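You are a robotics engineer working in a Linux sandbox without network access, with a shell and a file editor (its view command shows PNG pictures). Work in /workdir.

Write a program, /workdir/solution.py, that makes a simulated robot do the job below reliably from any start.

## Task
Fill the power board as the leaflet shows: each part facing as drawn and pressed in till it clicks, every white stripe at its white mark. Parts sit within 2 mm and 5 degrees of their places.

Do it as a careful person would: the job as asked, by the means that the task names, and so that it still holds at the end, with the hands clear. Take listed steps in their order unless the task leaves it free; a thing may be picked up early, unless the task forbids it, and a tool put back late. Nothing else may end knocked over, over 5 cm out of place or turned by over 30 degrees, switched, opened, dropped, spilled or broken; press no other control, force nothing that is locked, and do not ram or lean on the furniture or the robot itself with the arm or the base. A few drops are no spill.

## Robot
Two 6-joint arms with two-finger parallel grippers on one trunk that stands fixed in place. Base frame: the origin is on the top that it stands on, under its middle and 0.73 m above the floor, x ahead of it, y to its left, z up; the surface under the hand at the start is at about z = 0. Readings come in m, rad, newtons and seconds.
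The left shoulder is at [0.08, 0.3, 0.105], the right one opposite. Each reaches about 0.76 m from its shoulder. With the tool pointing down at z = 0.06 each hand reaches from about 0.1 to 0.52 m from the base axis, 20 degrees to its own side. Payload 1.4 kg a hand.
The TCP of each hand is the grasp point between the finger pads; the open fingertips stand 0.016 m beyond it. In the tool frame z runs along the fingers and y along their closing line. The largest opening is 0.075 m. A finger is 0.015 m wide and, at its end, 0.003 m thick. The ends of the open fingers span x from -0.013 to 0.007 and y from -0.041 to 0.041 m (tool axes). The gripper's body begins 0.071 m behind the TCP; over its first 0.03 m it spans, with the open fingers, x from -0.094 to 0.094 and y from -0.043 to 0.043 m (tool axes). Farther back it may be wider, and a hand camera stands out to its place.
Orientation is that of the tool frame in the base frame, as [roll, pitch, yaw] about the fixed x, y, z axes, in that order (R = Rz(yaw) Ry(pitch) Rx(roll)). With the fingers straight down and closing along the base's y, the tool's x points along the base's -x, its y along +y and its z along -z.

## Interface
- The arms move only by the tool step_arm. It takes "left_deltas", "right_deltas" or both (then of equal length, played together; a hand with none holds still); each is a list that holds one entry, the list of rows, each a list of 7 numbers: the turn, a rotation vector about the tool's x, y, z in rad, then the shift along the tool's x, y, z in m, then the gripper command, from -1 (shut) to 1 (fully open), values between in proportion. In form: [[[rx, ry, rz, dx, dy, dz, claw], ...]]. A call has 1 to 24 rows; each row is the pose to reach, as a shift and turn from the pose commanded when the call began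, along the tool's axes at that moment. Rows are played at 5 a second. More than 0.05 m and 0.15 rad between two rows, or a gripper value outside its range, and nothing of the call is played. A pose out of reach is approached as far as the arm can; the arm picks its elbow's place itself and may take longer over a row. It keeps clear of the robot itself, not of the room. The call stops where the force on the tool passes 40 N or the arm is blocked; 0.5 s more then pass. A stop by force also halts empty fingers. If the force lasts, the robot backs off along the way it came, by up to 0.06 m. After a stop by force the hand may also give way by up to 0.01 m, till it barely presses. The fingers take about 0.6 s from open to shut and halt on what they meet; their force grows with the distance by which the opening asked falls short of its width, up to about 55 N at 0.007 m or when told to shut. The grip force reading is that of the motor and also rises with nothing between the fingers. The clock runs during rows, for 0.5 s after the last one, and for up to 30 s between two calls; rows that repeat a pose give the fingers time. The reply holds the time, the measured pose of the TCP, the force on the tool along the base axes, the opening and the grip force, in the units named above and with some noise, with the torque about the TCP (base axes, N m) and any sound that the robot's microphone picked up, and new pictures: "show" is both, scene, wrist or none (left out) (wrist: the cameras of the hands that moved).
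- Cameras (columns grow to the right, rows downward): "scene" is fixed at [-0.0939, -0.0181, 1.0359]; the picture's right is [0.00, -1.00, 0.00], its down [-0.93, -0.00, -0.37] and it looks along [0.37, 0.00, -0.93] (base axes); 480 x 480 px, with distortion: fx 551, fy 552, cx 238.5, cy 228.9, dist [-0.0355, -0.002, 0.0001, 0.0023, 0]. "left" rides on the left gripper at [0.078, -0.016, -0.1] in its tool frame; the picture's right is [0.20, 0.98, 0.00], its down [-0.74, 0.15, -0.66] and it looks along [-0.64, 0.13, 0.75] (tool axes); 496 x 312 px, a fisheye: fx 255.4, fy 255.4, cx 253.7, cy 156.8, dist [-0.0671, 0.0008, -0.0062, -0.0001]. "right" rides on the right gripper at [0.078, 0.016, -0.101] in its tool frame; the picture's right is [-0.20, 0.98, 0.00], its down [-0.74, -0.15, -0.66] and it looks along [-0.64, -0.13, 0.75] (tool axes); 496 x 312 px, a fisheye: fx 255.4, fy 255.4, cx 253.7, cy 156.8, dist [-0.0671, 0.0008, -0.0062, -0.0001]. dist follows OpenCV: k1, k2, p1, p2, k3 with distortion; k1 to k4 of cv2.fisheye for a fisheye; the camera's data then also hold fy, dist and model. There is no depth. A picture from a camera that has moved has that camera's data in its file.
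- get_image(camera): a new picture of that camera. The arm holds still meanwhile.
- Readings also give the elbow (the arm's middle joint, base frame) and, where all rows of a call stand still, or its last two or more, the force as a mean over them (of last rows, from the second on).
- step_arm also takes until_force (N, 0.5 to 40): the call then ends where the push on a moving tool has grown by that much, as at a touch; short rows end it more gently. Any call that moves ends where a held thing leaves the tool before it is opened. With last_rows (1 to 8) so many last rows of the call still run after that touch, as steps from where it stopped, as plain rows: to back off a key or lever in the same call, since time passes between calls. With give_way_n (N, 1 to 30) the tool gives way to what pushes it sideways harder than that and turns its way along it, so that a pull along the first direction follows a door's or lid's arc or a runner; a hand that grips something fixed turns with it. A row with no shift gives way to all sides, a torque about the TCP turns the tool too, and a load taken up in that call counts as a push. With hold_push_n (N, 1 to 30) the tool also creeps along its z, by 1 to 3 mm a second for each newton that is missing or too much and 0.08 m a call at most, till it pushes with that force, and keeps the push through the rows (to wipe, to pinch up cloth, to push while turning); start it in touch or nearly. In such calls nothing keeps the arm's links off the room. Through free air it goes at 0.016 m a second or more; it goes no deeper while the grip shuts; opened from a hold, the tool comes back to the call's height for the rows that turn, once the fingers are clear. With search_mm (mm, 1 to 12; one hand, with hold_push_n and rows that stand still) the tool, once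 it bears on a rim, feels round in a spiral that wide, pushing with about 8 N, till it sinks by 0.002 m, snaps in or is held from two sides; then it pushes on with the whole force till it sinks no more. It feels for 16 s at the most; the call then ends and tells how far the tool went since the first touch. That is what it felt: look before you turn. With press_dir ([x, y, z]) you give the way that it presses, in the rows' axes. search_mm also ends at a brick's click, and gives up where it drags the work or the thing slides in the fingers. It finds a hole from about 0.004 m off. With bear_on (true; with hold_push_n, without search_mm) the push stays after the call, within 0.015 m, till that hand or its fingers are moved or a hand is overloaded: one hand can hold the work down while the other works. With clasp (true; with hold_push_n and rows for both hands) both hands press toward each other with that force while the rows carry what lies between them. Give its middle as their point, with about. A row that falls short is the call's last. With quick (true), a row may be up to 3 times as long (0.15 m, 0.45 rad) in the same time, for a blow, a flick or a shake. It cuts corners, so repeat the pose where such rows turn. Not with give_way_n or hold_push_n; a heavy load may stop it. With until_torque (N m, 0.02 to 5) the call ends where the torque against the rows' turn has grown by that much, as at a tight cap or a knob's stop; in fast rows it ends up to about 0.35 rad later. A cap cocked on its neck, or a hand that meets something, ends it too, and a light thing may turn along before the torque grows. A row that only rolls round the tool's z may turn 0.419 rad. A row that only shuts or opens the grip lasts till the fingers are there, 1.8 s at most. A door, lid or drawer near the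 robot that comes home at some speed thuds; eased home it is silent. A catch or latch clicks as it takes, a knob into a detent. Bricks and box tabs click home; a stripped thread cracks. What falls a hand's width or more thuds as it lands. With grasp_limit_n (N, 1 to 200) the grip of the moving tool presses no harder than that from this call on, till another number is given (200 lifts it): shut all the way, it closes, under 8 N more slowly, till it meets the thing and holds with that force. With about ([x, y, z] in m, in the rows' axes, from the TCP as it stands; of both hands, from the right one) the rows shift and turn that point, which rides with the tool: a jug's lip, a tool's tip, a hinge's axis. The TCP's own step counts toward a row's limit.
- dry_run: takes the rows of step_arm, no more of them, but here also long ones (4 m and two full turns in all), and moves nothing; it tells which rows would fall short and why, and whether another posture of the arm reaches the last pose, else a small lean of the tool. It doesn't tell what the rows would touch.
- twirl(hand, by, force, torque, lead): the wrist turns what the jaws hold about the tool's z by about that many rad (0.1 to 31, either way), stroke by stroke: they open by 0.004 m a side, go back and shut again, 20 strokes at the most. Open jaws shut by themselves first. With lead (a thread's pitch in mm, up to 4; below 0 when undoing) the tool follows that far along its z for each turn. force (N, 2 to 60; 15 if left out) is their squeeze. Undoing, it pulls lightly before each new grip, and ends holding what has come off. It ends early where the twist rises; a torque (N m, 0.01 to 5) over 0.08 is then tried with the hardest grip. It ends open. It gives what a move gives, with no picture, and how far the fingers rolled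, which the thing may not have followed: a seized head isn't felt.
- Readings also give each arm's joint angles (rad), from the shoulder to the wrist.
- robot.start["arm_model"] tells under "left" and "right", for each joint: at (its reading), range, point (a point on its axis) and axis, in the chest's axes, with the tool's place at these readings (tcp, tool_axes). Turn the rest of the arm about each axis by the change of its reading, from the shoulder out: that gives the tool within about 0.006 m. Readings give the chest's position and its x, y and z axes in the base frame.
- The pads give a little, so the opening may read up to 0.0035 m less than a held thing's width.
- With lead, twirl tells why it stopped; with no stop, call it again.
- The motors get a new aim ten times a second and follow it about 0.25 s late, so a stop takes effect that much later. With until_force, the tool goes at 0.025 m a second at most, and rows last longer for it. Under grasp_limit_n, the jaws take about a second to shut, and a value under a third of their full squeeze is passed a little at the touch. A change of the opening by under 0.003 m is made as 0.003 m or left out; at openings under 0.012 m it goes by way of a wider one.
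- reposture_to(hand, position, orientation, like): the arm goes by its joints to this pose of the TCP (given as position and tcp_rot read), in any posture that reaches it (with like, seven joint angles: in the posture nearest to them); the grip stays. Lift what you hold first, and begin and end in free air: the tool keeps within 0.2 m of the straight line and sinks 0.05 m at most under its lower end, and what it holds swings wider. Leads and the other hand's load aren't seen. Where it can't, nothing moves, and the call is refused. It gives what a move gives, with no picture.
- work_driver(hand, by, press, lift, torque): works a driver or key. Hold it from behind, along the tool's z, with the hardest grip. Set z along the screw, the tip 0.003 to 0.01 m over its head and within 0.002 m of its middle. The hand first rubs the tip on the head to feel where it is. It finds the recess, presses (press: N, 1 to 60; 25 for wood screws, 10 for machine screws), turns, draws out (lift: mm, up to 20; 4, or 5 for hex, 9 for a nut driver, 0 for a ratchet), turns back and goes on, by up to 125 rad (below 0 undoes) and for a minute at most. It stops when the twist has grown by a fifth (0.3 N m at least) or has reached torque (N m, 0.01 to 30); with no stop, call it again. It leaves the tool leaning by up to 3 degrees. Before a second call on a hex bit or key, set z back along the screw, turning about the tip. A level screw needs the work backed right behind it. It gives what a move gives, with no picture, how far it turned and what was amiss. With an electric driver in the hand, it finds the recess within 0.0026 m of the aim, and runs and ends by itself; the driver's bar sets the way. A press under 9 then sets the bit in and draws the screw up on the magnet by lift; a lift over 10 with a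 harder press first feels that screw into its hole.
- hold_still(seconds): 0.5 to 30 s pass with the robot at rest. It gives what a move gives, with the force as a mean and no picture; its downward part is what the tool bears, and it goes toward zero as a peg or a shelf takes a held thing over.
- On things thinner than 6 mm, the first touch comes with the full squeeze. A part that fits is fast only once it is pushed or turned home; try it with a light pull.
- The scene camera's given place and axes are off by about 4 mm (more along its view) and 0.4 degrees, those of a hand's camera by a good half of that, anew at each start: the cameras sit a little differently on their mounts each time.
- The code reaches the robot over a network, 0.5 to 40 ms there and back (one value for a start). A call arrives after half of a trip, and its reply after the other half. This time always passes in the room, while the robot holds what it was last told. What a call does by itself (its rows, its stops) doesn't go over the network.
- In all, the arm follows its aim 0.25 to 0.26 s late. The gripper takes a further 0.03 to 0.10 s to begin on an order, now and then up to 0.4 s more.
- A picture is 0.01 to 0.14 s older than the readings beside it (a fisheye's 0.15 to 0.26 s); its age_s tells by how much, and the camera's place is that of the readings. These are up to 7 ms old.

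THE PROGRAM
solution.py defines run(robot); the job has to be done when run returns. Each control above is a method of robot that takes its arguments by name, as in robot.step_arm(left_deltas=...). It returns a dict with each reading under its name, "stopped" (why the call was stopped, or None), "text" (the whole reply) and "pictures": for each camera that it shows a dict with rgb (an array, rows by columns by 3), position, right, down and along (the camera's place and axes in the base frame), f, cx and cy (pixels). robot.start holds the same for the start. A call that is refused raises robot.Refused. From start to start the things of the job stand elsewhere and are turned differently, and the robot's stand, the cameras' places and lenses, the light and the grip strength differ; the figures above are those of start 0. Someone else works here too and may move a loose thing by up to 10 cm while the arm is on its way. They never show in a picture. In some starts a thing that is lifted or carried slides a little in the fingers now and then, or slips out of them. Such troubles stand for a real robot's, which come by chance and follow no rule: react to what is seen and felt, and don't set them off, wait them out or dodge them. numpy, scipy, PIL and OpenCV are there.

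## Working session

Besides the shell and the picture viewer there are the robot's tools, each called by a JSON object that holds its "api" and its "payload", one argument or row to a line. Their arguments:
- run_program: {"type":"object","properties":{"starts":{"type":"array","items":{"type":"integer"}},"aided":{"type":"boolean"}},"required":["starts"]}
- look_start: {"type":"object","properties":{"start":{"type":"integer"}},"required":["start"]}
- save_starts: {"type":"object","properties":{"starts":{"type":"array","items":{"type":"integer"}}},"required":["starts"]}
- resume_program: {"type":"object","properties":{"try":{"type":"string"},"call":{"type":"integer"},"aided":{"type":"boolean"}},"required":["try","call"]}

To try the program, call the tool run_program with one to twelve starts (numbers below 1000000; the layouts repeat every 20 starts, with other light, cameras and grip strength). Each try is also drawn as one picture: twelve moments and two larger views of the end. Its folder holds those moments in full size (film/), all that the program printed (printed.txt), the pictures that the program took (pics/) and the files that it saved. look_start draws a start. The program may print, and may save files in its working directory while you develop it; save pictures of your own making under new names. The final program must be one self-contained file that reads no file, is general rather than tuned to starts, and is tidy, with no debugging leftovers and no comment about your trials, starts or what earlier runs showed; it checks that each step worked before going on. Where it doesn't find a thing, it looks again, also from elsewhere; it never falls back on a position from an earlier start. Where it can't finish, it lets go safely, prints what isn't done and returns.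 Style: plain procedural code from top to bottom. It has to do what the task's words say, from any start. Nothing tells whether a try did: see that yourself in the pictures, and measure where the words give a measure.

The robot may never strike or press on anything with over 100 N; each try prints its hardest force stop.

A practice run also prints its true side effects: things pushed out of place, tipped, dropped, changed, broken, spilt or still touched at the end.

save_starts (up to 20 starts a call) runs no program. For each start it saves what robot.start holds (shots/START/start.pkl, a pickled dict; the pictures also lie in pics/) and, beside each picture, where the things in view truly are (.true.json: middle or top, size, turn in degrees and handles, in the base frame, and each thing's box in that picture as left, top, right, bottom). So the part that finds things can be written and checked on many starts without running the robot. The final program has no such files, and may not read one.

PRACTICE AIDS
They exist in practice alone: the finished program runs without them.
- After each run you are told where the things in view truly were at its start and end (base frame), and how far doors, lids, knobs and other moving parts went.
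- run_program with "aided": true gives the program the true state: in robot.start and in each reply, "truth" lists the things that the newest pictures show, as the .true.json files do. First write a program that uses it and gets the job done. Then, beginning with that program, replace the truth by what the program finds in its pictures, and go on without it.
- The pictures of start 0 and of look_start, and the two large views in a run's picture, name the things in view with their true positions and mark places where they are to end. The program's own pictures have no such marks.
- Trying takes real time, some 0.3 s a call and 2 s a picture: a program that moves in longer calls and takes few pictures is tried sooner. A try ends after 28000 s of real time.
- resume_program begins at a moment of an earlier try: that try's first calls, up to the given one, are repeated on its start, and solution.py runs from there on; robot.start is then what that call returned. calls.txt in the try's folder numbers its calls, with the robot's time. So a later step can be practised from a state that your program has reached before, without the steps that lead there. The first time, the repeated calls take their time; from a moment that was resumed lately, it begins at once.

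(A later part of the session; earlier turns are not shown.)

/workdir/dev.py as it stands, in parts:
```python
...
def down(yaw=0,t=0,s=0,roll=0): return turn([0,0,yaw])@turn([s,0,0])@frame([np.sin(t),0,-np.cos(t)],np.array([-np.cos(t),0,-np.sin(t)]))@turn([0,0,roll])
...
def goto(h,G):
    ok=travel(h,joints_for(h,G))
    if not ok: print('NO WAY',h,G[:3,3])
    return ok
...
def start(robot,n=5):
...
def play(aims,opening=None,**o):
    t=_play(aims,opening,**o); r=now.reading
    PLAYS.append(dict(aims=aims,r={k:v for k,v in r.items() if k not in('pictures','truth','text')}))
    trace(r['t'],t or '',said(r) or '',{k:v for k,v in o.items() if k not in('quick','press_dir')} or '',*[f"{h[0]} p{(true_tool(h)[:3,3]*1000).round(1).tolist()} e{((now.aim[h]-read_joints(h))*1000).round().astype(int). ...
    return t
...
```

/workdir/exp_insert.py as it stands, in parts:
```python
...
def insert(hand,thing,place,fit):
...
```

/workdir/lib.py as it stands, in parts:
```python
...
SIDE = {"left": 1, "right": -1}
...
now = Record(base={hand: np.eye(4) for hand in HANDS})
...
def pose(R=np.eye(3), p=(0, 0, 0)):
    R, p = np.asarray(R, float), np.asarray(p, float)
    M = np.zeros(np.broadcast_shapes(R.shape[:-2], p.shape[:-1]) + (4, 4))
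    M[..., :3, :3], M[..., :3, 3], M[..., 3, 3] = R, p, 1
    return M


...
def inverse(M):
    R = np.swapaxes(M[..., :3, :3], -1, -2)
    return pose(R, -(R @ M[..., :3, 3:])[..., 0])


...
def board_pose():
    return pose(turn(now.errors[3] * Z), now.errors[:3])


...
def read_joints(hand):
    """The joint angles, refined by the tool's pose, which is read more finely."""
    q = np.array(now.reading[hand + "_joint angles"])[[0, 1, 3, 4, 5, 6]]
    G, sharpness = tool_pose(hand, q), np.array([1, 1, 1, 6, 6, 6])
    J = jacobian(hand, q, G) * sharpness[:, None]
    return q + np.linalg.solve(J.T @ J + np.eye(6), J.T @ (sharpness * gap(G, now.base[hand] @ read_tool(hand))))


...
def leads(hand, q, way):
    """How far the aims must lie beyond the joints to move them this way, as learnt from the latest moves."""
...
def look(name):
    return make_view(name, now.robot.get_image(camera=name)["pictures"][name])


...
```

```bash
cd /workdir; cat dev.py exp_insert.py; cat fv.py; cat tr.sh ed.py build.py
```

```text
from lib import *
import lib,pickle,time
np.set_printoptions(precision=4,suppress=True,linewidth=200)
def down(yaw=0,t=0,s=0,roll=0): return turn([0,0,yaw])@turn([s,0,0])@frame([np.sin(t),0,-np.cos(t)],np.array([-np.cos(t),0,-np.sin(t)]))@turn([0,0,roll])
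def okq(q,m=.06): return ((q>LIMITS[:,0]+m)&(q<LIMITS[:,1]-m)).all(-1)
LOG=[]
def snap(h,tag=None):
    v=look(h); d=dict(vars(v)); d['rgb']=v.rgb.astype(np.uint8); d.pop('free'); d.pop('grey'); d['tag']=tag; d['board']=board_pose()
    d['tools']={k:true_tool(k) for k in HANDS}; d['widths']={k:now.reading[k+'_width'] for k in HANDS}; d['qs']={k:taut_joints(k) for k in HANDS}
    LOG.append(d); return v
def save(): pickle.dump(dict(log=LOG,errors=now.errors,mount=now.mount,truth=now.robot.start.get('truth'),sights=[vars(s) for s in now.sights]),open('log.pkl','wb'))
def goto(h,G):
    ok=travel(h,joints_for(h,G))
    if not ok: print('NO WAY',h,G[:3,3])
    return ok
def park(h): return goto(h,pose(down(SIDE[h]*.3,.3),[.30,.42*SIDE[h],.17]))
def start(robot,n=5):
    begin(robot)
    tr={x['name']:x for x in robot.start['truth']}
    c=np.array(tr['gas nozzle']['centre'])-[.01,.4,0] if 'gas nozzle' in tr else np.array(tr['fan housing']['centre'])-[.01,-.405,0]
    now.first_errors[:2]=c[:2]
    now.unseen=[block(np.eye(4),(50,-700,0),(600,700,50))]
    rng=np.random.default_rng(1)
    for h in HANDS: park(h)
    for h in HANDS:
        s=SIDE[h];Gs=[]
        for roll in np.linspace(-1.3,1.3,n):
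          for _ in range(3000):
            hd=np.arctan2(c[1]-.3*s,c[0]-.06)
            R=down(hd,rng.uniform(-.1,.6),rng.uniform(-.5,.5),roll+rng.uniform(-.3,.3))
            a=R@[-.4,0,.91]
            if a[2]>-.7: continue
            G=pose(R,np.r_[c[:2],.02]-a*rng.uniform(.2,.28)-R@[.078,0,-.1])
            if okq(joints_for(h,G),.1) and free(h,G)>.02: Gs.append(G); break
        for G in Gs:
            goto(h,G); v=snap(h,'cal'); print(h[0],v.marks,end=' ')
        park(h)
    print((now.errors*1000).round().astype(int).tolist())
def free(h,G): return clearance(h,joints_for(h,G),all_blocks(),body_balls(OTHER[h],true_joints(OTHER[h])))
def views_of(h,target,rng,d0,d1,n=4000,room=.012,off=(.1,.45)):
    hd=np.arctan2(target[1]-.3*SIDE[h],target[0]-.06)
    R=turns(2,hd+np.zeros(n))@turns(0,rng.uniform(-1,1,n))@turns(1,-rng.uniform(-.6,1.2,n))@down()@turns(2,rng.uniform(-2,2,n))
    a=(R@camera_mount(h)[:3,:3]@unit(np.c_[rng.uniform(-.3,.3,n),-rng.uniform(*off,n),np.ones(n)])[...,None])[...,0]
    eye=target-a*rng.uniform(d0,d1,n)[:,None]
    G=pose(R,eye-R@camera_mount(h)[:3,3])
    ok=okq(joints_for(h,G),.08); G,a=G[ok],a[ok]
    if len(G)==0: return G,a
    ok=free(h,G)>room
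    return G[ok],a[ok]
TRACE=open('trace.txt','w') if 'runs' in __import__('os').getcwd() else None
_play=lib.play
def trace(*a):
    if TRACE: print(*a,file=TRACE,flush=True)
def said(r): return [l for l in r['text'].split('\n') if l and not l.startswith(('t:','left_','right_','chest','left joints','right joints'))]
PLAYS=[]
def play(aims,opening=None,**o):
    t=_play(aims,opening,**o); r=now.reading
    PLAYS.append(dict(aims=aims,r={k:v for k,v in r.items() if k not in('pictures','truth','text')}))
    trace(r['t'],t or '',said(r) or '',{k:v for k,v in o.items() if k not in('quick','press_dir')} or '',*[f"{h[0]} p{(true_tool(h)[:3,3]*1000).round(1).tolist()} e{((now.aim[h]-read_joints(h))*1000).round().astype(int).tolist()} f{r[h+'_ft_force']} w{r[h+'_width']*1000:.1f} g{r[h+'_gripper_force']}".replace(', ',',') for h in aims])
    return t
lib.play=play

KIND={'striped capacitor':'capacitor','board relay':'relay','ring choke':'choke','finned rectifier':'rectifier','board transformer':'transformer','terminal block':'terminal block','cartridge fuse':'fuse','control card':'control card','pink parts pad':'pink pad','grey parts pad':'grey pad'}
def true_pose(t):
    k=KIND[t['name']]; m=model_of(k)
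    R=turn(np.radians(t['yaw'])*Z)@turn(np.radians(t['tilt'])*X)@turn((0 if k=='capacitor' else np.pi/2)*Z)
    if k=='fuse': R=turn(np.radians(t['yaw']+90)*Z)
    if 'pad' in k: return pose(R,[*t['centre'][:2],0])
    return pose(R,np.array(t['centre'])-R@m.middle)
def true_board(T):
    tr={x['name']:x for x in T}
    c=np.array(tr['gas nozzle']['centre'])-[.01,.4,0] if 'gas nozzle' in tr else np.array(tr['fan housing']['centre'])-[.01,-.405,0]
    return shift([c[0],c[1],BOARD_TOP])
def true_things(T):
    B=true_board(T); out=[Record(kind=KIND[t['name']],model=model_of(KIND[t['name']]),pose=inverse(B)@true_pose(t),hand=None,place=None) for t in T if t['name'] in KIND]
    for k,y in (('pink pad',.205),('grey pad',-.205)):
        if not any(t.kind==k for t in out): out.append(Record(kind=k,model=model_of(k),pose=shift([0,y,-BOARD_TOP]),hand=None,place=None))
    return out

import inspect,os
FITS=[]
_refit=lib.refit
def refit(view,thing,angles,shifts):
    start=pose_in(view,thing); score,P=_refit(view,thing,angles,shifts); tag='/'.join(f.function for f in inspect.stack()[1:3])
    FITS.append(dict(rgb=view.rgb.astype(np.uint8),lens=view.lens,camera=view.camera,kind=thing.kind,start=start,P=P,score=score,tag=tag,t=now.reading['t'],hand=view.hand,marks=getattr(view,'marks',0),board=board_pose(),tool=tool_in(view,view.hand) if view.hand!='scene' else None))
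    g=gap(start,P); trace(f"  fit#{len(FITS)-1} {tag} {thing.kind} s{score:.2f} m{getattr(view,'marks',0)} turn{np.degrees(g[:3]).round(1).tolist()} shift{(g[3:]*1000).round(1).tolist()}".replace(', ',','))
    return score,P
lib.refit=refit
def save_fits(): pickle.dump(FITS,open('fits.pkl','wb')); pickle.dump(dict(plays=PLAYS,moves=now.moves,errors=now.errors),open('plays.pkl','wb'))
_settle=lib.settle; _glide=lib.glide
def say_miss(hand,G):
    g=gap(true_tool(hand),G); return f"{np.degrees(g[:3]).round(1).tolist()}{(g[3:]*1000).round(1).tolist()}".replace(', ',',')
def settle(hand,G,*a,**k):
    m=say_miss(hand,G); n=len(PLAYS); r=_settle(hand,G,*a,**k); trace('  settle',m,'->',say_miss(hand,G),len(PLAYS)-n); return r
lib.settle=settle
def off(thing,place,P=None):
    P=pose_of(thing) if P is None else P
    g=min((gap(place_pose(place)@s,P) for s in likenesses(thing.kind)),key=lambda g:np.linalg.norm(g[:3]))
    return f"turn{np.degrees(g[:3]).round(1).tolist()} shift{((P[:3,3]-place_pose(place)[:3,3])*1000).round(1).tolist()}".replace(', ',',')
import sys; sys.path.insert(0,'/workdir')
from dev import *
def insert(hand,thing,place,fit):
    target=inverse(board_pose())@fit.G@inverse(fit.T)
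    G=board_pose()@target@inverse(thing.pose)
    if not reach(hand,pose_over(hand,shift(.01*Z)@G,Z,all_blocks())): print('no way to insert'); return
    up={'fuse':.010,'control card':.0075}.get(thing.kind,.005); rng=np.random.default_rng(0)
    G=line_up(hand,thing,shift((up+.004)*Z)@target); hold_look(hand,.03,.001)
    G=board_pose()@shift((up+.004)*Z)@target@inverse(thing.pose)
    def where(): return (pose_of(thing)[:3,3]-place_pose(place)[:3,3])*1000
    def say(): return ','.join(f'{x:.1f}' for x in where())
    out=open('peck.txt','a'); print(thing.kind,hand,true_joints(hand).round(2),file=out)
    for k in range(16):
        o=np.r_[rng.uniform(-1.5,1.5,2),0]*MM*(k<14)
        glide(hand,shift(o+.004*Z)@G,.005,0); glide(hand,shift(o)@G,.003,0); settle(hand,shift(o)@G,.0006,(.03,.03,.05,1,1,.1),3); txt=f'aim {o[0]*1000:.1f},{o[1]*1000:.1f} hover {say()}'
        glide(hand,shift(-.009*Z)@true_tool(hand),.003,0,free=False); txt+=f' land {say()} f{now.reading[hand+"_ft_force"][2]:.0f}'
        if where()[2]>up*1000-2:
            a0=now.aim[hand].copy(); q=true_joints(hand); J=jacobian(hand,q,shift(pose_of(thing)[:3,3])); F=(1.2,1.8,2.6)[k%3]; txt+=f' wig{F}'
            for half in range(4):
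                play({hand:[a0+J[3:].T@[F*np.cos(a),F*np.sin(a),0]/STIFFNESS for a in (np.arange(1,4)+3*half)*np.pi/6]}); txt+=' '+say()
                if where()[2]<up*1000-2.5: break
            play({hand:[a0]})
        print(txt,file=out,flush=True)
        if k>=14 and where()[2]<up*1000-2: break
    for n in (4,8,12,16,20,24,28):
        stop=push(hand,pose_of(thing)[:3,3],-n*Z,2); s=said(now.reading)
        print('push',n,off(thing,place),now.reading[hand+'_ft_force'],s,file=out,flush=True)
        if stop or s: break
    print(thing.kind,n,s); push(hand,pose_of(thing)[:3,3],-.1*Z,2); print('relaxed',off(thing,place),file=out,flush=True)
    let_go(hand,width_of(hand)+.008); glide(hand,true_tool(hand)@shift(-.04*Z))
    thing.pose=inverse(board_pose())@refit(look(hand),thing,.03,.001)[1]; trace('END',off(thing,place)); print(' end',off(thing,place))
def run(robot):
    start(robot,4); now.unseen=[]
    now.things=true_things(robot.start['truth'])
    for t in now.things: t.pose=inverse(board_pose())@shift(board_pose()[:3,3]-true_board(robot.start['truth'])[:3,3])@true_board(robot.start['truth'])@t.pose
    n=int(os.getcwd().split('start')[-1])
    try:
      for place in {0:(2,9),5:(0,4),8:(5,6),19:(7,8)}[n]:
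        kind=PLACES[place][0]; plans=[]
        if kind=='capacitor':
            th=[t for t in now.things if t.kind==kind][2]; c=middle_of(th); Gs,a=views_of('left',c,np.random.default_rng(0),.15,.2,room=.03); reach('left',Gs[a[:,2].argmin()])
            v=look('left'); v.depth=depth_image(v,v.balls,blocks_in(v,th)); t0=time.process_time(); sc,P=locate([v],kind,c*[1,1,0],.008,resting_turns(kind)); print('located',sc,time.process_time()-t0); th.pose=inverse(board_pose())@P
            for t in now.things:
                if t.kind==kind and t is not th: t.place=-1
        for th in now.things:
            if th.kind!=kind or th.place is not None: continue
            for h in HANDS:
                pk=pickings(h,th,pose_of(th))
                if not len(pk.T): continue
                if kind=='fuse':
                    ft=fittings(h,th,place,varied(pk,20))
                    if len(ft.T): g=pick_from(pk,np.argmin(abs(pk.T-ft.T[0]).sum((1,2)))); plans.append((ft.cost[0]+g.cost,h,th,g,None))
                else:
                    b=best_pair(h,th,pk,fittings(OTHER[h],th,place,grasps_of(kind)))
                    if b: plans.append((b.cost,h,th,b.give,b))
        if not plans: print(kind,'no plan'); continue
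        _,h,th,g,b=min(plans,key=lambda p:p[0]); trace('PLAN',kind,h)
        if not pick(h,th,g): print(kind,'pick failed'); continue
        if b:
            if not hand_over(h,th,b): print('hand over failed'); break
            h=OTHER[h]
        cur=Record(T=inverse(th.pose)[None],width=np.array([width_of(h)]),hold=np.array([.005]))
        ft=fittings(h,th,place,cur)
        if not len(ft.T): print('no fitting'); break
        insert(h,th,place,pick_from(ft,0)); th.place=place
    finally: save_fits()
# python fv.py RUNDIR i j k ...  : crops of logged fits
from lib import *
import pickle,sys,show,glob
def crop(f,size=300,full=False):
    m=model_of(f['kind']); C=inverse(f['camera'])
    px=project(f['lens'],carry(C@f['P'],m.corners)); c=(px.min(0)+px.max(0))/2; h=max(np.ptp(px,axis=0).max()/2*1.5,30)
    if full: c,h=np.array([248,156]),200
    k=size/(2*h); M=np.array([[-k,0,k*(c[0]+h)],[0,-k,k*(c[1]+h)]])
    im=cv2.warpAffine(f['rgb'],M,(size,size),flags=cv2.INTER_CUBIC); im=(255*(im/255)**.75).astype(np.uint8)
    sh=showing_edges(m,inverse(C@f['P'])[:3,3])
    for q in project(f['lens'],carry(C@f['P'],m.edge[sh]))@M[:,:2].T+M[:,2]: cv2.circle(im,np.round(q).clip(-9,999).astype(int),1,(0,255,0),-1)
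    return im
if __name__=='__main__':
    ims=[]; full=False
    for a in sys.argv[1:]:
        if a=='full': full=True
        elif '_' in a: F=pickle.load(open(glob.glob('runs/'+a.replace('_','_start'))[0]+'/fits.pkl','rb'))
        else:
            for i in (range(int(a.split('-')[0]),int(a.split('-')[1])+1) if '-' in a else [int(a)]):
                if i>=len(F): break
                im=crop(F[i],400 if full else 240,full); cv2.putText(im,f"{i} {F[i]['tag'][-14:]} {F[i]['score']:.2f}",(2,12),0,.42,(255,255,0)); ims.append(im)
    show.sheet(ims,3 if full else 5,'a')
#!/bin/bash
# tr.sh RUN_START 'from' 'to' [width]
sed -n "/$2/,/$3/p" /workdir/runs/${1/_/_start}/trace.txt | sed -E "s/the commanded pose is now the measured one//; s/ g[0-9.]+\$//; s/ +/ /g; s/(left|right) tool went since the first touch/went/; s/hold_look/hl/; s/turn\[/t[/; s/shift\[/s[/" | cut -c1-${4:-170}
def sub(f,a,b,n=None):
    f=__import__('glob').glob('/workdir/src/'+f+'*')[0] if f[0].isdigit() else '/workdir/'+f
    s=open(f).read(); assert a in s,(f,a); assert n is not None or s.count(a)==1,('many',f,a); open(f,'w').write(s.replace(a,b))
def swap(f,name,new):
    import re
    f=__import__('glob').glob('/workdir/src/'+f+'*')[0]; s=open(f).read()
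    m=re.search(r'^(@cache\n)?def '+name+r'\(.*?(?=\n\n\n|\Z)',s,re.S|re.M); assert m,name
    tail=s[m.end():]; new=new.strip('\n')
    open(f,'w').write(s[:m.start()]+new+(tail if new and tail else '\n' if new else tail.lstrip('\n')))
import glob,sys
s=''.join(open(f).read() for f in sorted(glob.glob('/workdir/src/*.py')))
open('/workdir/lib.py','w').write(s)
```

View /workdir/start0/pics/000_scene.png

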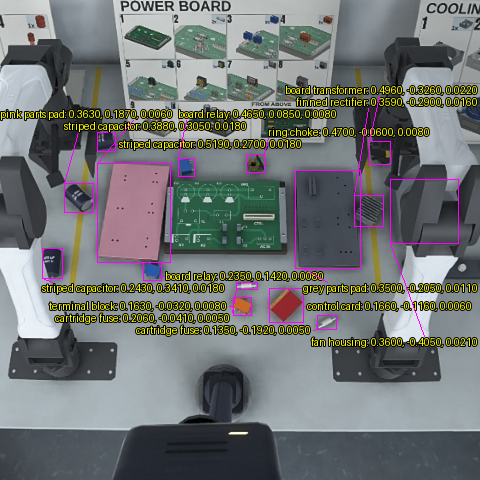

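```bash
cd /workdir; ls runs/014_start0 runs/014_start0/film | head -40; cat runs/014_start0/peck.txt | cut -c1-220; cat runs/014_start0/printed.txt | cut -c1-300
```

```text
runs/014_start0:
calls.txt
film
film.png
fits.pkl
peck.txt
pics
plays.pkl
printed.txt
solution.py
trace.txt

runs/014_start0/film:
00_0s.png
01_23s.png
02_60s.png
03_83s.png
04_106s.png
05_133s.png
06_184s.png
07_229s.png
08_284s.png
09_352s.png
10_482s.png
11_557s.png
relay right [ 1.04  0.73  1.06  1.19  1.49 -0.5 ]
aim 0.4,-0.7 hover 0.3,-1.0,10.5 land 1.3,1.0,9.6 f1 wig1.2 3.2,5.8,5.6 -2.5,2.3,5.1 -2.5,-6.2,4.2 3.9,-0.9,4.6
aim -1.4,-1.5 hover -1.0,-1.5,9.6 land -0.9,-0.6,3.4 f2 wig1.8 4.6,11.9,6.8 -5.9,1.7,6.1 -4.5,-9.3,3.6 5.7,-2.0,3.5
aim 0.9,1.2 hover 1.0,1.7,5.2 land 0.0,2.4,2.9 f10
aim 0.3,0.7 hover 0.6,0.4,9.0 land -0.4,-0.9,3.3 f7 wig1.2 0.4,-0.8,3.5 -0.7,-0.7,3.3 -0.3,-0.9,3.3 0.1,-0.9,3.3
aim 0.1,1.3 hover -0.3,1.6,10.9 land 0.6,1.9,4.9 f0 wig1.8 4.5,13.7,5.8 -5.8,3.6,3.5 -4.5,-6.6,3.3 5.8,0.7,4.1
aim 0.9,-1.5 hover 0.8,-2.6,8.5 land -0.0,-3.5,3.3 f2 wig2.6 9.7,12.6,4.7 -4.3,4.0,3.7 -3.4,-14.4,3.5 15.0,-2.7,3.9
aim 1.1,-1.4 hover 1.2,-1.2,12.0 land 1.1,-1.2,4.7 f1 wig1.2 5.8,6.0,5.2 -0.2,1.8,5.9 -0.9,-4.7,5.6 4.5,-0.4,5.7
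aim 0.7,-1.0 hover 0.6,-0.9,8.1 land -0.1,-1.3,3.3 f1 wig1.8 3.2,12.5,7.4 -6.1,1.7,6.4 -3.9,-7.5,6.0 7.7,0.2,6.6
aim 1.1,0.1 hover 3.2,1.4,12.7 land 3.6,2.2,6.2 f2 wig2.6 8.7,19.4,7.1 -9.2,3.9,3.8 -5.1,-11.4,3.7 12.7,0.6,4.2
aim -0.6,-0.2 hover -0.5,-0.5,8.7 land -0.7,-0.7,3.5 f1 wig1.2 0.0,6.2,5.1 -7.6,3.5,4.7 -6.8,-0.8,4.8 -2.2,3.7,4.7
aim -1.4,-1.1 hover -1.8,-0.8,9.0 land -1.8,-0.3,3.6 f-0 wig1.8 -0.4,14.3,4.9 -7.6,9.4,3.9 -10.4,-6.6,3.3 -0.8,3.6,4.0
aim 0.5,0.4 hover 0.2,0.2,8.9 land 0.5,-0.5,3.5 f3 wig2.6 7.5,16.5,6.8 -9.7,3.4,5.4 -5.6,-13.6,3.3 13.5,2.2,4.1
aim 0.3,-0.3 hover 0.9,-0.7,8.6 land 0.7,-0.7,3.6 f2 wig1.2 5.5,8.9,6.3 -2.1,2.5,3.5 -3.5,-3.4,3.4 3.4,2.5,3.8
aim 1.5,1.4 hover 1.5,0.8,9.0 land 1.0,0.9,5.1 f2 wig1.8 1.7,1.0,4.9 1.3,0.7,4.9 1.7,-2.2,3.9 13.7,-3.6,3.7
aim 0.0,0.0 hover 0.8,-1.1,10.8 land 1.0,-0.3,6.2 f1 wig2.6 7.1,17.7,7.0 -11.0,2.6,5.4 -9.8,-14.4,3.3 9.3,-1.3,4.2
aim 0.0,-0.0 hover -0.1,-0.2,8.6 land 0.8,1.4,4.7 f2 wig1.2 0.9,1.7,4.9 0.3,1.8,4.8 0.1,1.4,4.9 2.1,0.1,4.9
push 4 turn[0.5,-0.7,0.5] shift[0.2,1.4,4.4] [0.4, 1.5, 6.4] []
push 8 turn[0.4,-0.5,0.7] shift[-0.6,2.1,1.9] [-1.0, -1.1, 9.0] []
push 12 turn[0.3,-0.5,1.0] shift[-0.6,1.8,-0.8] [0.1, -0.6, 12.3] []
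push 16 turn[0.1,-0.2,1.0] shift[-0.1,1.3,-4.0] [-0.7, 0.8, 17.4] ['heard: snap']
relaxed turn[0.4,-0.6,0.8] shift[0.9,1.6,-1.7]
capacitor right [0.9  0.93 0.66 1.3  1.82 0.67]
aim 0.4,-0.7 hover 0.4,-0.7,8.5 land 3.2,2.1,6.0 f1 wig1.2 7.4,10.4,6.5 -0.2,5.5,4.9 -0.0,0.5,4.3 0.3,-0.2,5.7
aim -1.4,-1.5 hover -6.1,-4.1,12.1 land -4.0,-1.5,8.6 f2 wig1.8 -1.4,14.3,10.7 -16.1,3.4,6.5 -14.1,-7.1,4.0 -1.8,1.4,6.2
aim 0.9,1.2 hover 2.3,1.8,3.8 land 4.0,3.6,4.0 f4 wig2.6 9.1,25.6,6.9 -3.8,14.0,3.6 -1.9,-3.7,3.5 19.7,5.0,12.8
aim 0.3,0.7 hover 1.4,1.8,9.2 land 3.0,3.9,4.1 f2 wig1.2 7.5,11.8,5.5 0.4,7.8,4.1 -0.3,2.3,3.8 7.4,6.0,5.3
aim 0.1,1.3 hover 0.2,1.6,7.4 land 1.8,3.6,3.8 f2 wig1.8 7.6,18.1,5.5 -2.3,9.0,3.9 -2.3,-5.3,3.7 11.9,2.0,8.1
aim 0.9,-1.5 hover -2.0,-5.2,10.1 land 0.3,-2.7,4.8 f0 wig2.6 5.4,15.9,8.3 -12.5,3.7,3.8 -4.1,-16.4,4.3 14.4,-2.0,13.6
aim 1.1,-1.4 hover 1.2,-1.1,9.3 land 3.4,0.1,5.3 f2 wig1.2 7.3,7.6,6.3 1.2,4.2,3.9 1.5,0.5,3.8 3.7,-0.5,4.6
aim 0.7,-1.0 hover 2.3,-0.6,9.9 land 3.9,-0.0,5.0 f1 wig1.8 10.9,10.2,12.1 -1.2,0.5,9.8 3.9,-10.6,10.2 18.8,-3.4,13.3
aim 1.1,0.1 hover 3.2,2.3,11.4 land 5.3,3.5,6.2 f2 wig2.6 12.1,24.5,10.2 -12.0,6.2,5.1 -2.3,-12.9,3.7 20.5,1.5,13.9
aim -0.6,-0.2 hover 0.1,0.2,7.3 land 2.5,3.1,4.1 f3 wig1.2 6.7,11.2,4.4 2.7,8.4,3.9 1.2,2.9,3.7 4.2,0.3,4.9
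aim -1.4,-1.1 hover -1.4,0.6,9.3 land 1.0,2.9,4.1 f2 wig1.8 6.6,17.7,6.8 -5.4,7.0,3.9 -6.4,1.4,3.7 10.8,0.1,6.6
aim 0.5,0.4 hover -1.5,-1.7,8.8 land -1.5,-0.4,5.1 f2 wig2.6 4.7,20.1,7.8 -12.1,7.8,3.7 -3.4,-13.3,4.0 16.9,-0.0,8.3
aim 0.3,-0.3 hover 0.2,-0.2,7.9 land 1.3,1.2,4.0 f2 wig1.2 5.9,9.7,4.7 2.2,7.8,3.7 0.5,2.1,3.6 7.2,4.3,10.6
aim 1.5,1.4 hover 1.9,1.6,8.6 land 3.2,3.3,3.9 f2 wig1.8 6.4,16.4,3.9 -2.1,10.2,3.7 -1.4,0.7,3.4 -0.8,0.4,3.7
aim 0.0,0.0 hover 1.7,1.6,11.6 land 3.7,4.0,4.3 f1 wig2.6 8.4,25.5,8.2 -10.7,10.0,4.0 -3.0,-10.7,4.0 16.4,3.2,8.3
aim 0.0,-0.0 hover 2.3,0.9,8.8 land 3.7,3.0,3.9 f2 wig1.2 9.3,11.4,5.4 1.9,6.2,3.9 0.9,1.2,3.5 3.5,-0.7,4.1
push 4 turn[-0.1,-1.5,-0.4] shift[2.2,0.9,3.3] [0.9, 1.2, 7.5] []
push 8 turn[-0.2,-1.4,-0.4] shift[1.5,1.0,2.2] [-0.6, -1.1, 10.6] []
push 12 turn[-0.2,-1.2,-0.3] shift[1.3,0.5,1.5] [0.1, 1.0, 15.9] []
push 16 turn[-0.3,-1.1,-0.4] shift[1.3,-0.1,0.3] [0.8, 1.3, 19.8] []
push 20 turn[-0.4,-0.9,-0.3] shift[-0.3,-0.3,-1.0] [-2.3, -2.8, 22.1] []
push 24 turn[-1.1,-0.3,-0.2] shift[-2.7,-1.3,-5.8] [-3.2, -3.1, 23.4] []
push 28 turn[-0.1,-1.4,-0.4] shift[1.3,1.3,2.4] [-0.7, 0.3, 4.6] ['stops so far: 1', 'stopped in row 3 (right hand): the arm was blocked; the commanded pose is now the measured one']
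relaxed turn[-0.2,-1.5,-0.3] shift[1.6,1.3,2.4]
l 67 l 72 l 59 l 65 r 56 r 2 r 60 r 57 [348, 1, 21, 3, -5, 11, 9, 59, -12, -17, -3, 2, 1, 2, 2, 0, 0, 0, 5, 6, 4, -15, 0, 13, 1, -2, -7, 8, 7, 4, -23, 15, -7, 1, 1, -1, 0, 2, 0, 0, 6, 7, -5, -13, 0, 1, -1, -2]
relay 16 ['heard: snap']
 end turn[1.2,0.4,1.6] shift[-0.4,1.9,-2.3]
located 1.3665013877200831 0.12889541500000057
capacitor 28 ['stops so far: 1', 'stopped in row 3 (right hand): the arm was blocked; the commanded pose is now the measured one']
 end turn[-1.1,-0.1,0.4] shift[1.4,-1.0,2.8]
```

```bash
cd /workdir; grep -n "fit#" runs/014_start0/trace.txt | cut -c1-150; python fv.py 014_0 8-22
```

```text
16:  fit#0 pick/run relay s0.57 m65 turn[0.4,-0.7,-1.5] shift[0.2,-0.3,-0.0]
19:  fit#1 pick/run relay s0.59 m56 turn[0.5,-0.3,0.4] shift[0.1,-0.1,0.1]
25:  fit#2 hold_look/pick relay s0.63 m70 turn[0.8,1.9,-0.1] shift[-0.4,0.2,-2.8]
29:  fit#3 hand_over/run relay s1.04 m9 turn[-2.0,-2.9,0.4] shift[2.3,0.7,-0.6]
36:  fit#4 hand_over/run relay s0.91 m15 turn[-1.8,-1.3,0.0] shift[1.5,-0.1,0.7]
42:  fit#5 hold_look/hand_over relay s0.57 m14 turn[0.7,-0.7,-0.1] shift[0.7,1.9,-2.0]
45:  fit#6 hold_look/line_up relay s0.36 m47 turn[-0.5,0.7,0.2] shift[0.3,0.6,-0.3]
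49:  fit#7 hold_look/line_up relay s0.51 m45 turn[-0.4,0.3,0.8] shift[-0.2,-0.3,0.1]
55:  fit#8 hold_look/insert relay s0.52 m45 turn[0.0,0.1,0.1] shift[-0.1,-0.2,0.1]
234:  fit#9 insert/run relay s1.14 m43 turn[0.8,0.9,0.8] shift[-1.2,0.2,-0.6]
241:  fit#10 pick/run capacitor s1.03 m0 turn[1.5,-1.1,-0.6] shift[0.6,0.4,-3.1]
244:  fit#11 pick/run capacitor s1.06 m0 turn[-0.6,1.0,-0.2] shift[-1.4,-0.5,-1.0]
250:  fit#12 hold_look/pick capacitor s0.64 m0 turn[-0.1,-1.3,0.5] shift[1.8,1.0,1.8]
254:  fit#13 hand_over/run capacitor s0.53 m5 turn[0.6,-1.4,-1.1] shift[1.9,0.9,2.0]
258:  fit#14 hand_over/run capacitor s0.44 m2 turn[0.3,-1.7,0.9] shift[2.9,0.6,1.4]
266:  fit#15 hold_look/hand_over capacitor s0.38 m3 turn[1.3,1.5,3.2] shift[0.4,0.6,-0.4]
269:  fit#16 hold_look/line_up capacitor s0.34 m32 turn[-0.3,-0.9,0.8] shift[0.8,-0.0,-0.8]
277:  fit#17 hold_look/line_up capacitor s0.11 m38 turn[0.3,-0.4,-0.3] shift[0.4,-0.1,0.1]
284:  fit#18 hold_look/line_up capacitor s0.11 m38 turn[0.4,1.1,0.5] shift[-0.4,0.2,-0.0]
292:  fit#19 hold_look/insert capacitor s0.15 m38 turn[-0.5,-0.9,0.7] shift[0.3,-0.2,-0.2]
487:  fit#20 insert/run capacitor s-0.21 m36 turn[-0.9,1.4,0.7] shift[0.1,-2.2,0.4]
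```

View /workdir/v/a.png

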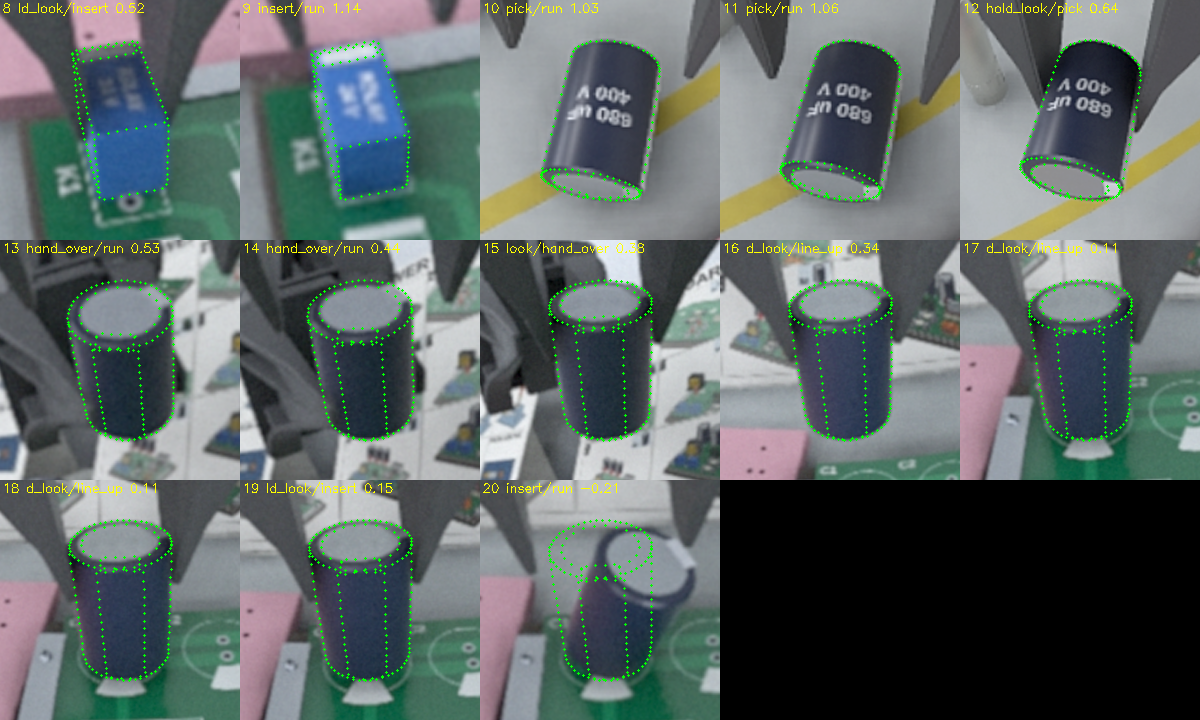

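```bash
cd /workdir; python fv.py 014_0 full 11-16; sed -n 236,270p runs/014_start0/trace.txt | cut -c1-200
```

```text
283.8    r p[300.3,-421.6,169.0] e[-3,-22,13,-9,2,6] f[3.1,-0.9,2.5] w22.9 g0.1
286.5    l p[429.0,289.0,87.5] e[0,14,-5,8,13,-9] f[-4.5,1.3,-0.6] w38.0 g0.0
PLAN capacitor left
288.4    l p[428.9,289.4,88.5] e[1,13,-3,2,12,-9] f[-5.3,2.1,-2.3] w49.0 g0.0
291.6    l p[391.0,308.2,74.1] e[-4,-23,11,-11,-11,8] f[4.4,0.9,0.9] w49.0 g0.0
  fit#10 pick/run capacitor s1.03 m0 turn[1.5,-1.1,-0.6] shift[0.6,0.4,-3.1]
293.7    l p[392.9,310.0,48.9] e[5,16,11,-10,12,11] f[-0.9,1.2,1.1] w49.0 g0.1
  settle [-0.0,-0.1,0.0][0.3,-0.3,-0.1] -> [-0.0,-0.1,0.0][0.3,-0.3,-0.1] 0
  fit#11 pick/run capacitor s1.06 m0 turn[-0.6,1.0,-0.2] shift[-1.4,-0.5,-1.0]
295.9    l p[393.6,311.5,27.5] e[-5,20,9,-5,-10,-8] f[0.3,0.1,1.9] w49.0 g0.0
  settle [-0.3,0.2,-0.2][0.3,0.9,0.6] -> [-0.3,0.2,-0.2][0.3,0.9,0.6] 0
297.6    l p[393.0,312.4,23.5] e[-4,16,14,-10,12,12] f[0.0,0.0,2.5] w49.0 g0.1
299.3    l p[393.1,312.6,23.2] e[-4,16,13,-9,12,9] f[0.4,-0.7,4.3] w33.8 g54.8
301.6    l p[391.9,313.4,71.1] e[-4,-28,-17,13,6,-8] f[1.8,0.5,-3.0] w33.8 g54.4
  fit#12 hold_look/pick capacitor s0.64 m0 turn[-0.1,-1.3,0.5] shift[1.8,1.0,1.8]
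303.1    r p[300.7,-422.6,168.8] e[-2,-18,8,-2,1,4] f[3.3,-2.3,1.9] w49.0 g0.1
305.6    l p[348.1,-24.1,113.6] e[0,16,-24,-5,-27,13] f[-4.1,1.7,-1.1] w33.8 g54.9
308.4    r p[293.2,-83.3,142.7] e[7,11,12,-22,14,10] f[-0.5,-2.1,2.0] w49.0 g0.0
  fit#13 hand_over/run capacitor s0.53 m5 turn[0.6,-1.4,-1.1] shift[1.9,0.9,2.0]
310.6    r p[310.8,-64.1,139.9] e[6,6,-16,-18,11,5] f[-2.1,-2.8,-1.4] w49.0 g0.1
311.7    r p[310.0,-65.6,137.3] e[4,6,-15,12,6,-11] f[-2.4,-2.0,-2.1] w49.0 g0.1
  settle [0.1,0.3,-0.2][2.9,-0.7,-0.8] -> [-0.1,-0.5,0.3][-0.0,0.0,-0.1] 1
  fit#14 hand_over/run capacitor s0.44 m2 turn[0.3,-1.7,0.9] shift[2.9,0.6,1.4]
313.8    r p[327.8,-48.4,130.2] e[5,9,-16,-25,4,-10] f[-1.7,-3.5,-0.8] w49.0 g0.0
314.9    r p[327.0,-47.2,129.5] e[1,6,-15,19,1,-8] f[-1.2,-2.2,-1.4] w49.0 g0.0
316.1    r p[327.7,-48.8,128.4] e[1,6,-14,8,11,-8] f[-1.8,-1.0,-2.2] w49.0 g0.1
  settle [-0.0,-0.0,0.0][1.6,-0.1,-0.1] -> [-0.4,-0.5,0.2][-0.2,0.1,-0.4] 2
317.4    r p[327.4,-48.3,128.7] e[0,6,-14,9,9,-8] f[-1.3,-2.2,-0.4] w33.9 g54.7
318.7    l p[349.0,-26.2,115.3] e[-1,14,-20,2,-19,9] f[-3.0,1.5,-0.7] w43.8 g0.0
321.0    l p[363.3,4.4,151.5] e[-8,21,-21,15,14,-11] f[-6.1,1.3,-1.2] w43.8 g0.1
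  fit#15 hold_look/hand_over capacitor s0.38 m3 turn[1.3,1.5,3.2] shift[0.4,0.6,-0.4]
323.9    l p[299.0,423.3,169.4] e[4,-16,11,-12,17,0] f[2.7,0.7,1.7] w43.8 g0.0
326.7    r p[389.3,82.0,128.2] e[4,16,-9,-2,9,7] f[-1.8,-3.4,-0.7] w33.9 g54.7
  fit#16 hold_look/line_up capacitor s0.34 m32 turn[-0.3,-0.9,0.8] shift[0.8,-0.0,-0.8]
329.2    r p[389.0,82.7,76.8] e[-6,14,-12,2,-7,8] f[-4.8,-6.9,-3.9] w33.8 g54.9
```

View /workdir/v/a.png

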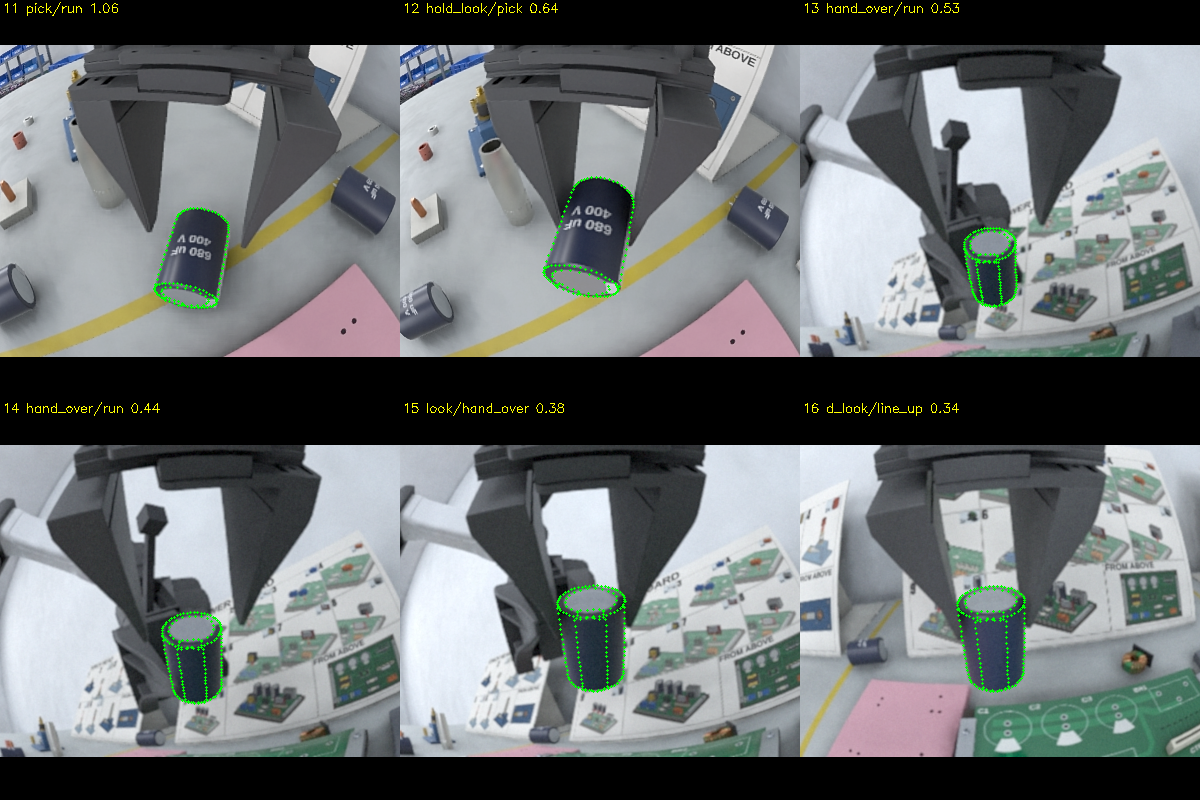

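```bash
cd /workdir
cat > solution.py <<'E'
import sys; sys.path.insert(0,'/workdir')
from dev import *
import dev
def run(robot):
    start(robot,3); now.unseen=[]; rng=np.random.default_rng(0); out=[]
    n=int(os.getcwd().split('start')[-1]); h='left' if n%2 else 'right'
    c=board_pose()[:3,3]+[-.03,.04*SIDE[h],.07]
    hd=np.arctan2(c[1]-.3*SIDE[h],c[0]-.06)
    goto(h,pose(down(hd,.1,0,.5),c)); q0=read_joints(h)
    way=np.array([1,-1,1,-1,1,1.]); up,dn=leads(h,q0,way),leads(h,q0,-way); mid=(up+dn)/2
    for mode in ('step','ramp','small','step2'):
        for k in range(9):
            d=rng.uniform(-.003,.003,6); a=q0+up+d; b=q0+dn-way*(.008 if mode=='small' else .02)+d
            rows={'ramp':[b,b,*np.linspace(q0+up-way*.02+d,a,4)]}.get(mode,[b,b,a])
            if mode=='step2': rows=[b,b,a,a,a,a-up+mid]
            lib.play({h:rows+rows[-1:]}); q1=read_joints(h); a1=now.aim[h].copy(); v1=look(h) if mode!='ramp' else None
            e=a1.copy(); e[1]=q1[1]+dn[1]+.02
            lib.play({h:[*np.linspace(a1,e,4)[1:],e]}); q2=read_joints(h); v2=look(h) if mode!='ramp' else None
            out.append(dict(mode=mode,a=a,q1=q1,q2=q2,e=e,c1=v1 and inverse(board_pose())@v1.camera,c2=v2 and inverse(board_pose())@v2.camera,m=v1 and v1.marks))
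    inc=[]
    for s in (1,-1):
        a=read_joints(h)+(up if s>0 else dn)-s*way*.006
        for k in range(16):
            lib.play({h:[a+s*way*.0015*k]}); inc.append((now.aim[h].copy(),read_joints(h)))
    pickle.dump(dict(out=out,inc=inc,h=h,q0=q0,up=up,dn=dn,errors=now.errors,mount=now.mount),open('rep.pkl','wb'))
E
python build.py; python fake.py 0 2>&1 | tail -3
```

```text
l 0 l 0 l 0 r 0 r 0 r 0 [350, 0, 21, 0, 0, 7, 5, 0, 0, 0, 0, 0, 0, 0, 0, 0, 0, 0, 6, 6, 4, -15, 0, 0, 0, -1, 0, 7, 5, 0, 0, 0, 0, 0, 0, 0, 0, 0, 0, 0, 6, 6, -4, -15, 0, 0, 0, -1]
sim 158.3999999999996 cpu 3.9134647846221924
```

{"api": "run_program", "payload": {
  "starts": [1,2],
  "aided": true
}}

```text
start 1: the program crashed; ended at 31 s after 19 calls; force stops 0; side effects: none; picture: runs/015_start1/film.png
truly, at the start (base frame, m): striped capacitor middle [0.246, 0.125, 0.018], turned -151.0 degrees; striped capacitor middle [0.405, 0.138, 0.018], turned -82.0 degrees; striped capacitor middle [0.5, -0.094, 0.018], turned -42.0 degrees; board relay middle [0.242, -0.255, 0.008], turned 117.0 degrees; board relay middle [0.113, -0.045, 0.008], turned -50.0 degrees; ring choke middle [0.173, -0.254, 0.008], turned -97.0 degrees; finned rectifier middle [0.499, -0.508, 0.013], turned -16.0 degrees; board transformer middle [0.323, -0.488, 0.019], turned -5.0 degrees; terminal block middle [0.195, -0.341, 0.008], turned 57.0 degrees; cartridge fuse middle [0.476, -0.147, 0.005], turned 34.0 degrees; cartridge fuse middle [0.224, -0.148, 0.005], turned 156.0 degrees; control card middle [0.463, -0.294, 0.006], turned 154.0 degrees; gas nozzle middle [0.36, 0.2, 0.039], turned -90.0 degrees; grey parts pad middle [0.35, -0.405, 0.011], turned -90.0 degrees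; copper contact tip middle [0.26, 0.255, 0.021], turned -90.0 degrees; contact tip rack middle [0.26, 0.255, 0.006], turned -90.0 degrees
truly, at the end (base frame, m): striped capacitor middle [0.5, -0.094, 0.018], turned -42.0 degrees; board relay middle [0.242, -0.255, 0.008], turned 117.0 degrees; board relay middle [0.113, -0.045, 0.008], turned -50.0 degrees; ring choke middle [0.173, -0.254, 0.008], turned -97.0 degrees; finned rectifier middle [0.499, -0.508, 0.013], turned -16.0 degrees; board transformer middle [0.323, -0.488, 0.019], turned -5.0 degrees; terminal block middle [0.195, -0.341, 0.008], turned 57.0 degrees; cartridge fuse middle [0.476, -0.147, 0.005], turned 34.0 degrees; cartridge fuse middle [0.224, -0.148, 0.005], turned 156.0 degrees; control card middle [0.463, -0.294, 0.006], turned 154.0 degrees; gas diffuser middle [0.26, 0.4, 0.011], turned -90.0 degrees; grey parts pad middle [0.35, -0.405, 0.011], turned -90.0 degrees; push rivet middle [0.24, -0.572, 0.014], turned -90.0 degrees; copper contact tip middle [0.26, 0.255, 0.021], turned -90.0 degrees; contact tip rack middle [0.26, 0.255, 0.006], turned -90.0 degrees; fan housing middle [0.36, -0.605, 0.021], turned -90.0 degrees
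l 59 l 61 l 55 r 53 r 61 r 50 [349, -200, 21, 1, -1, 9, 5, -2, -3, 12, -3, 1, 1, 0, 2, 1, 1, 0, 6, 8, 5, -14, 0, 0, 0, -1, 0, 3, 6, -3, -2, -2, -6, 0, 0, 1, -1, 1, 1, 0, 6, 8, -5, -12, 0, -1, 0, -1]
Traceback (most recent call last):
  File "solution.py", line 9, in run
    goto(h,pose(down(hd,.1,0,.5),c)); q0=read_joints(h)
    ~~~~^^^^^^^^^^^^^^^^^^^^^^^^^^^^
  File "/workdir/dev.py", line 13, in goto
    ok=travel(h,joints_for(h,G))
  File "/workdir/lib.py", line 964, in travel
    path = find_way(hand, goal, all_blocks())
  File "/workdir/lib.py", line 837, in find_way
    if way_is_free(hand, [start, goal], blocks, other, ends):
       ~~~~~~~~~~~^^^^^^^^^^^^^^^^^^^^^^^^^^^^^^^^^^^^^^^^^^
  File "/workdir/lib.py", line 828, in way_is_free
    fine = np.concatenate([np.linspace(a, b, int(abs(b - a).max() / 0.07) + 2) for a, b in zip(path, path[1:])])
                                             ~~~^^^^^^^^^^^^^^^^^^^^^^^^^
ValueError: cannot convert float NaN to integer

start 2: the program ran to its end; ended at 176 s after 179 calls; force stops 0; side effects: none; picture: runs/015_start2/film.png
truly, at the start (base frame, m): striped capacitor middle [0.058, 0.123, 0.018], turned 173.0 degrees; striped capacitor middle [0.319, 0.362, 0.018], turned -11.0 degrees; striped capacitor middle [0.233, 0.357, 0.017], turned 2.0 degrees; board relay middle [0.431, 0.145, 0.008], turned -176.0 degrees; board relay middle [0.147, 0.145, 0.008], turned -21.0 degrees; ring choke middle [0.113, 0.065, 0.008], turned -111.0 degrees; finned rectifier middle [0.079, -0.076, 0.013], turned 133.0 degrees; board transformer middle [0.238, -0.256, 0.016], turned 175.0 degrees; terminal block middle [0.461, -0.238, 0.008], turned -3.0 degrees; cartridge fuse middle [0.218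, -0.187, 0.017], turned -102.0 degrees; cartridge fuse middle [0.222, 0.181, 0.005], turned -12.0 degrees; control card middle [0.196, 0.048, 0.011], turned -138.0 degrees; fan housing middle [0.31, -0.355, 0.021], turned -90.0 degrees; pink parts pad middle [0.3, 0.255, 0.006], turned -90.0 degrees; gas nozzle middle [0.31, 0.45, 0.039], turned -90.0 degrees; grey parts pad middle [0.312, -0.139, 0.011], turned -94.0 degrees
truly, at the end (base frame, m): striped capacitor middle [0.058, 0.123, 0.018], turned 173.0 degrees; striped capacitor middle [0.319, 0.362, 0.018], turned -11.0 degrees; striped capacitor middle [0.233, 0.357, 0.017], turned 2.0 degrees; board relay middle [0.431, 0.145, 0.008], turned -176.0 degrees; board relay middle [0.147, 0.145, 0.008], turned -21.0 degrees; ring choke middle [0.113, 0.065, 0.008], turned -111.0 degrees; finned rectifier middle [0.079, -0.076, 0.013], turned 133.0 degrees; board transformer middle [0.238, -0.256, 0.016], turned 175.0 degrees; terminal block middle [0.461, -0.238, 0.008], turned -3.0 degrees; cartridge fuse middle [0.218, -0.187, 0.017], turned -102.0 degrees; cartridge fuse middle [0.222, 0.181, 0.005], turned -12.0 degrees; control card middle [0.196, 0.048, 0.011], turned -138.0 degrees; gas nozzle middle [0.31, 0.45, 0.039], turned -90.0 degrees; grey parts pad middle [0.312, -0.139, 0.011], turned -94.0 degrees; copper contact tip middle [0.21, 0.505, 0.021], turned -90.0 degrees; contact tip rack middle [0.21, 0.505, 0.006], turned -90.0 degrees
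l 51 l 60 l 59 r 67 r 0 r 65 [300, 48, 21, 1, -4, 6, 5, 12, -11, 40, -2, 4, 4, -1, 1, 0, 0, 0, 6, 7, 4, -14, 0, 3, 1, -1, -4, 14, 7, -17, 10, 4, 1, 3, 2, 2, 3, 2, 1, 0, 6, 6, -5, -16, 0, -4, -1, -2]
```

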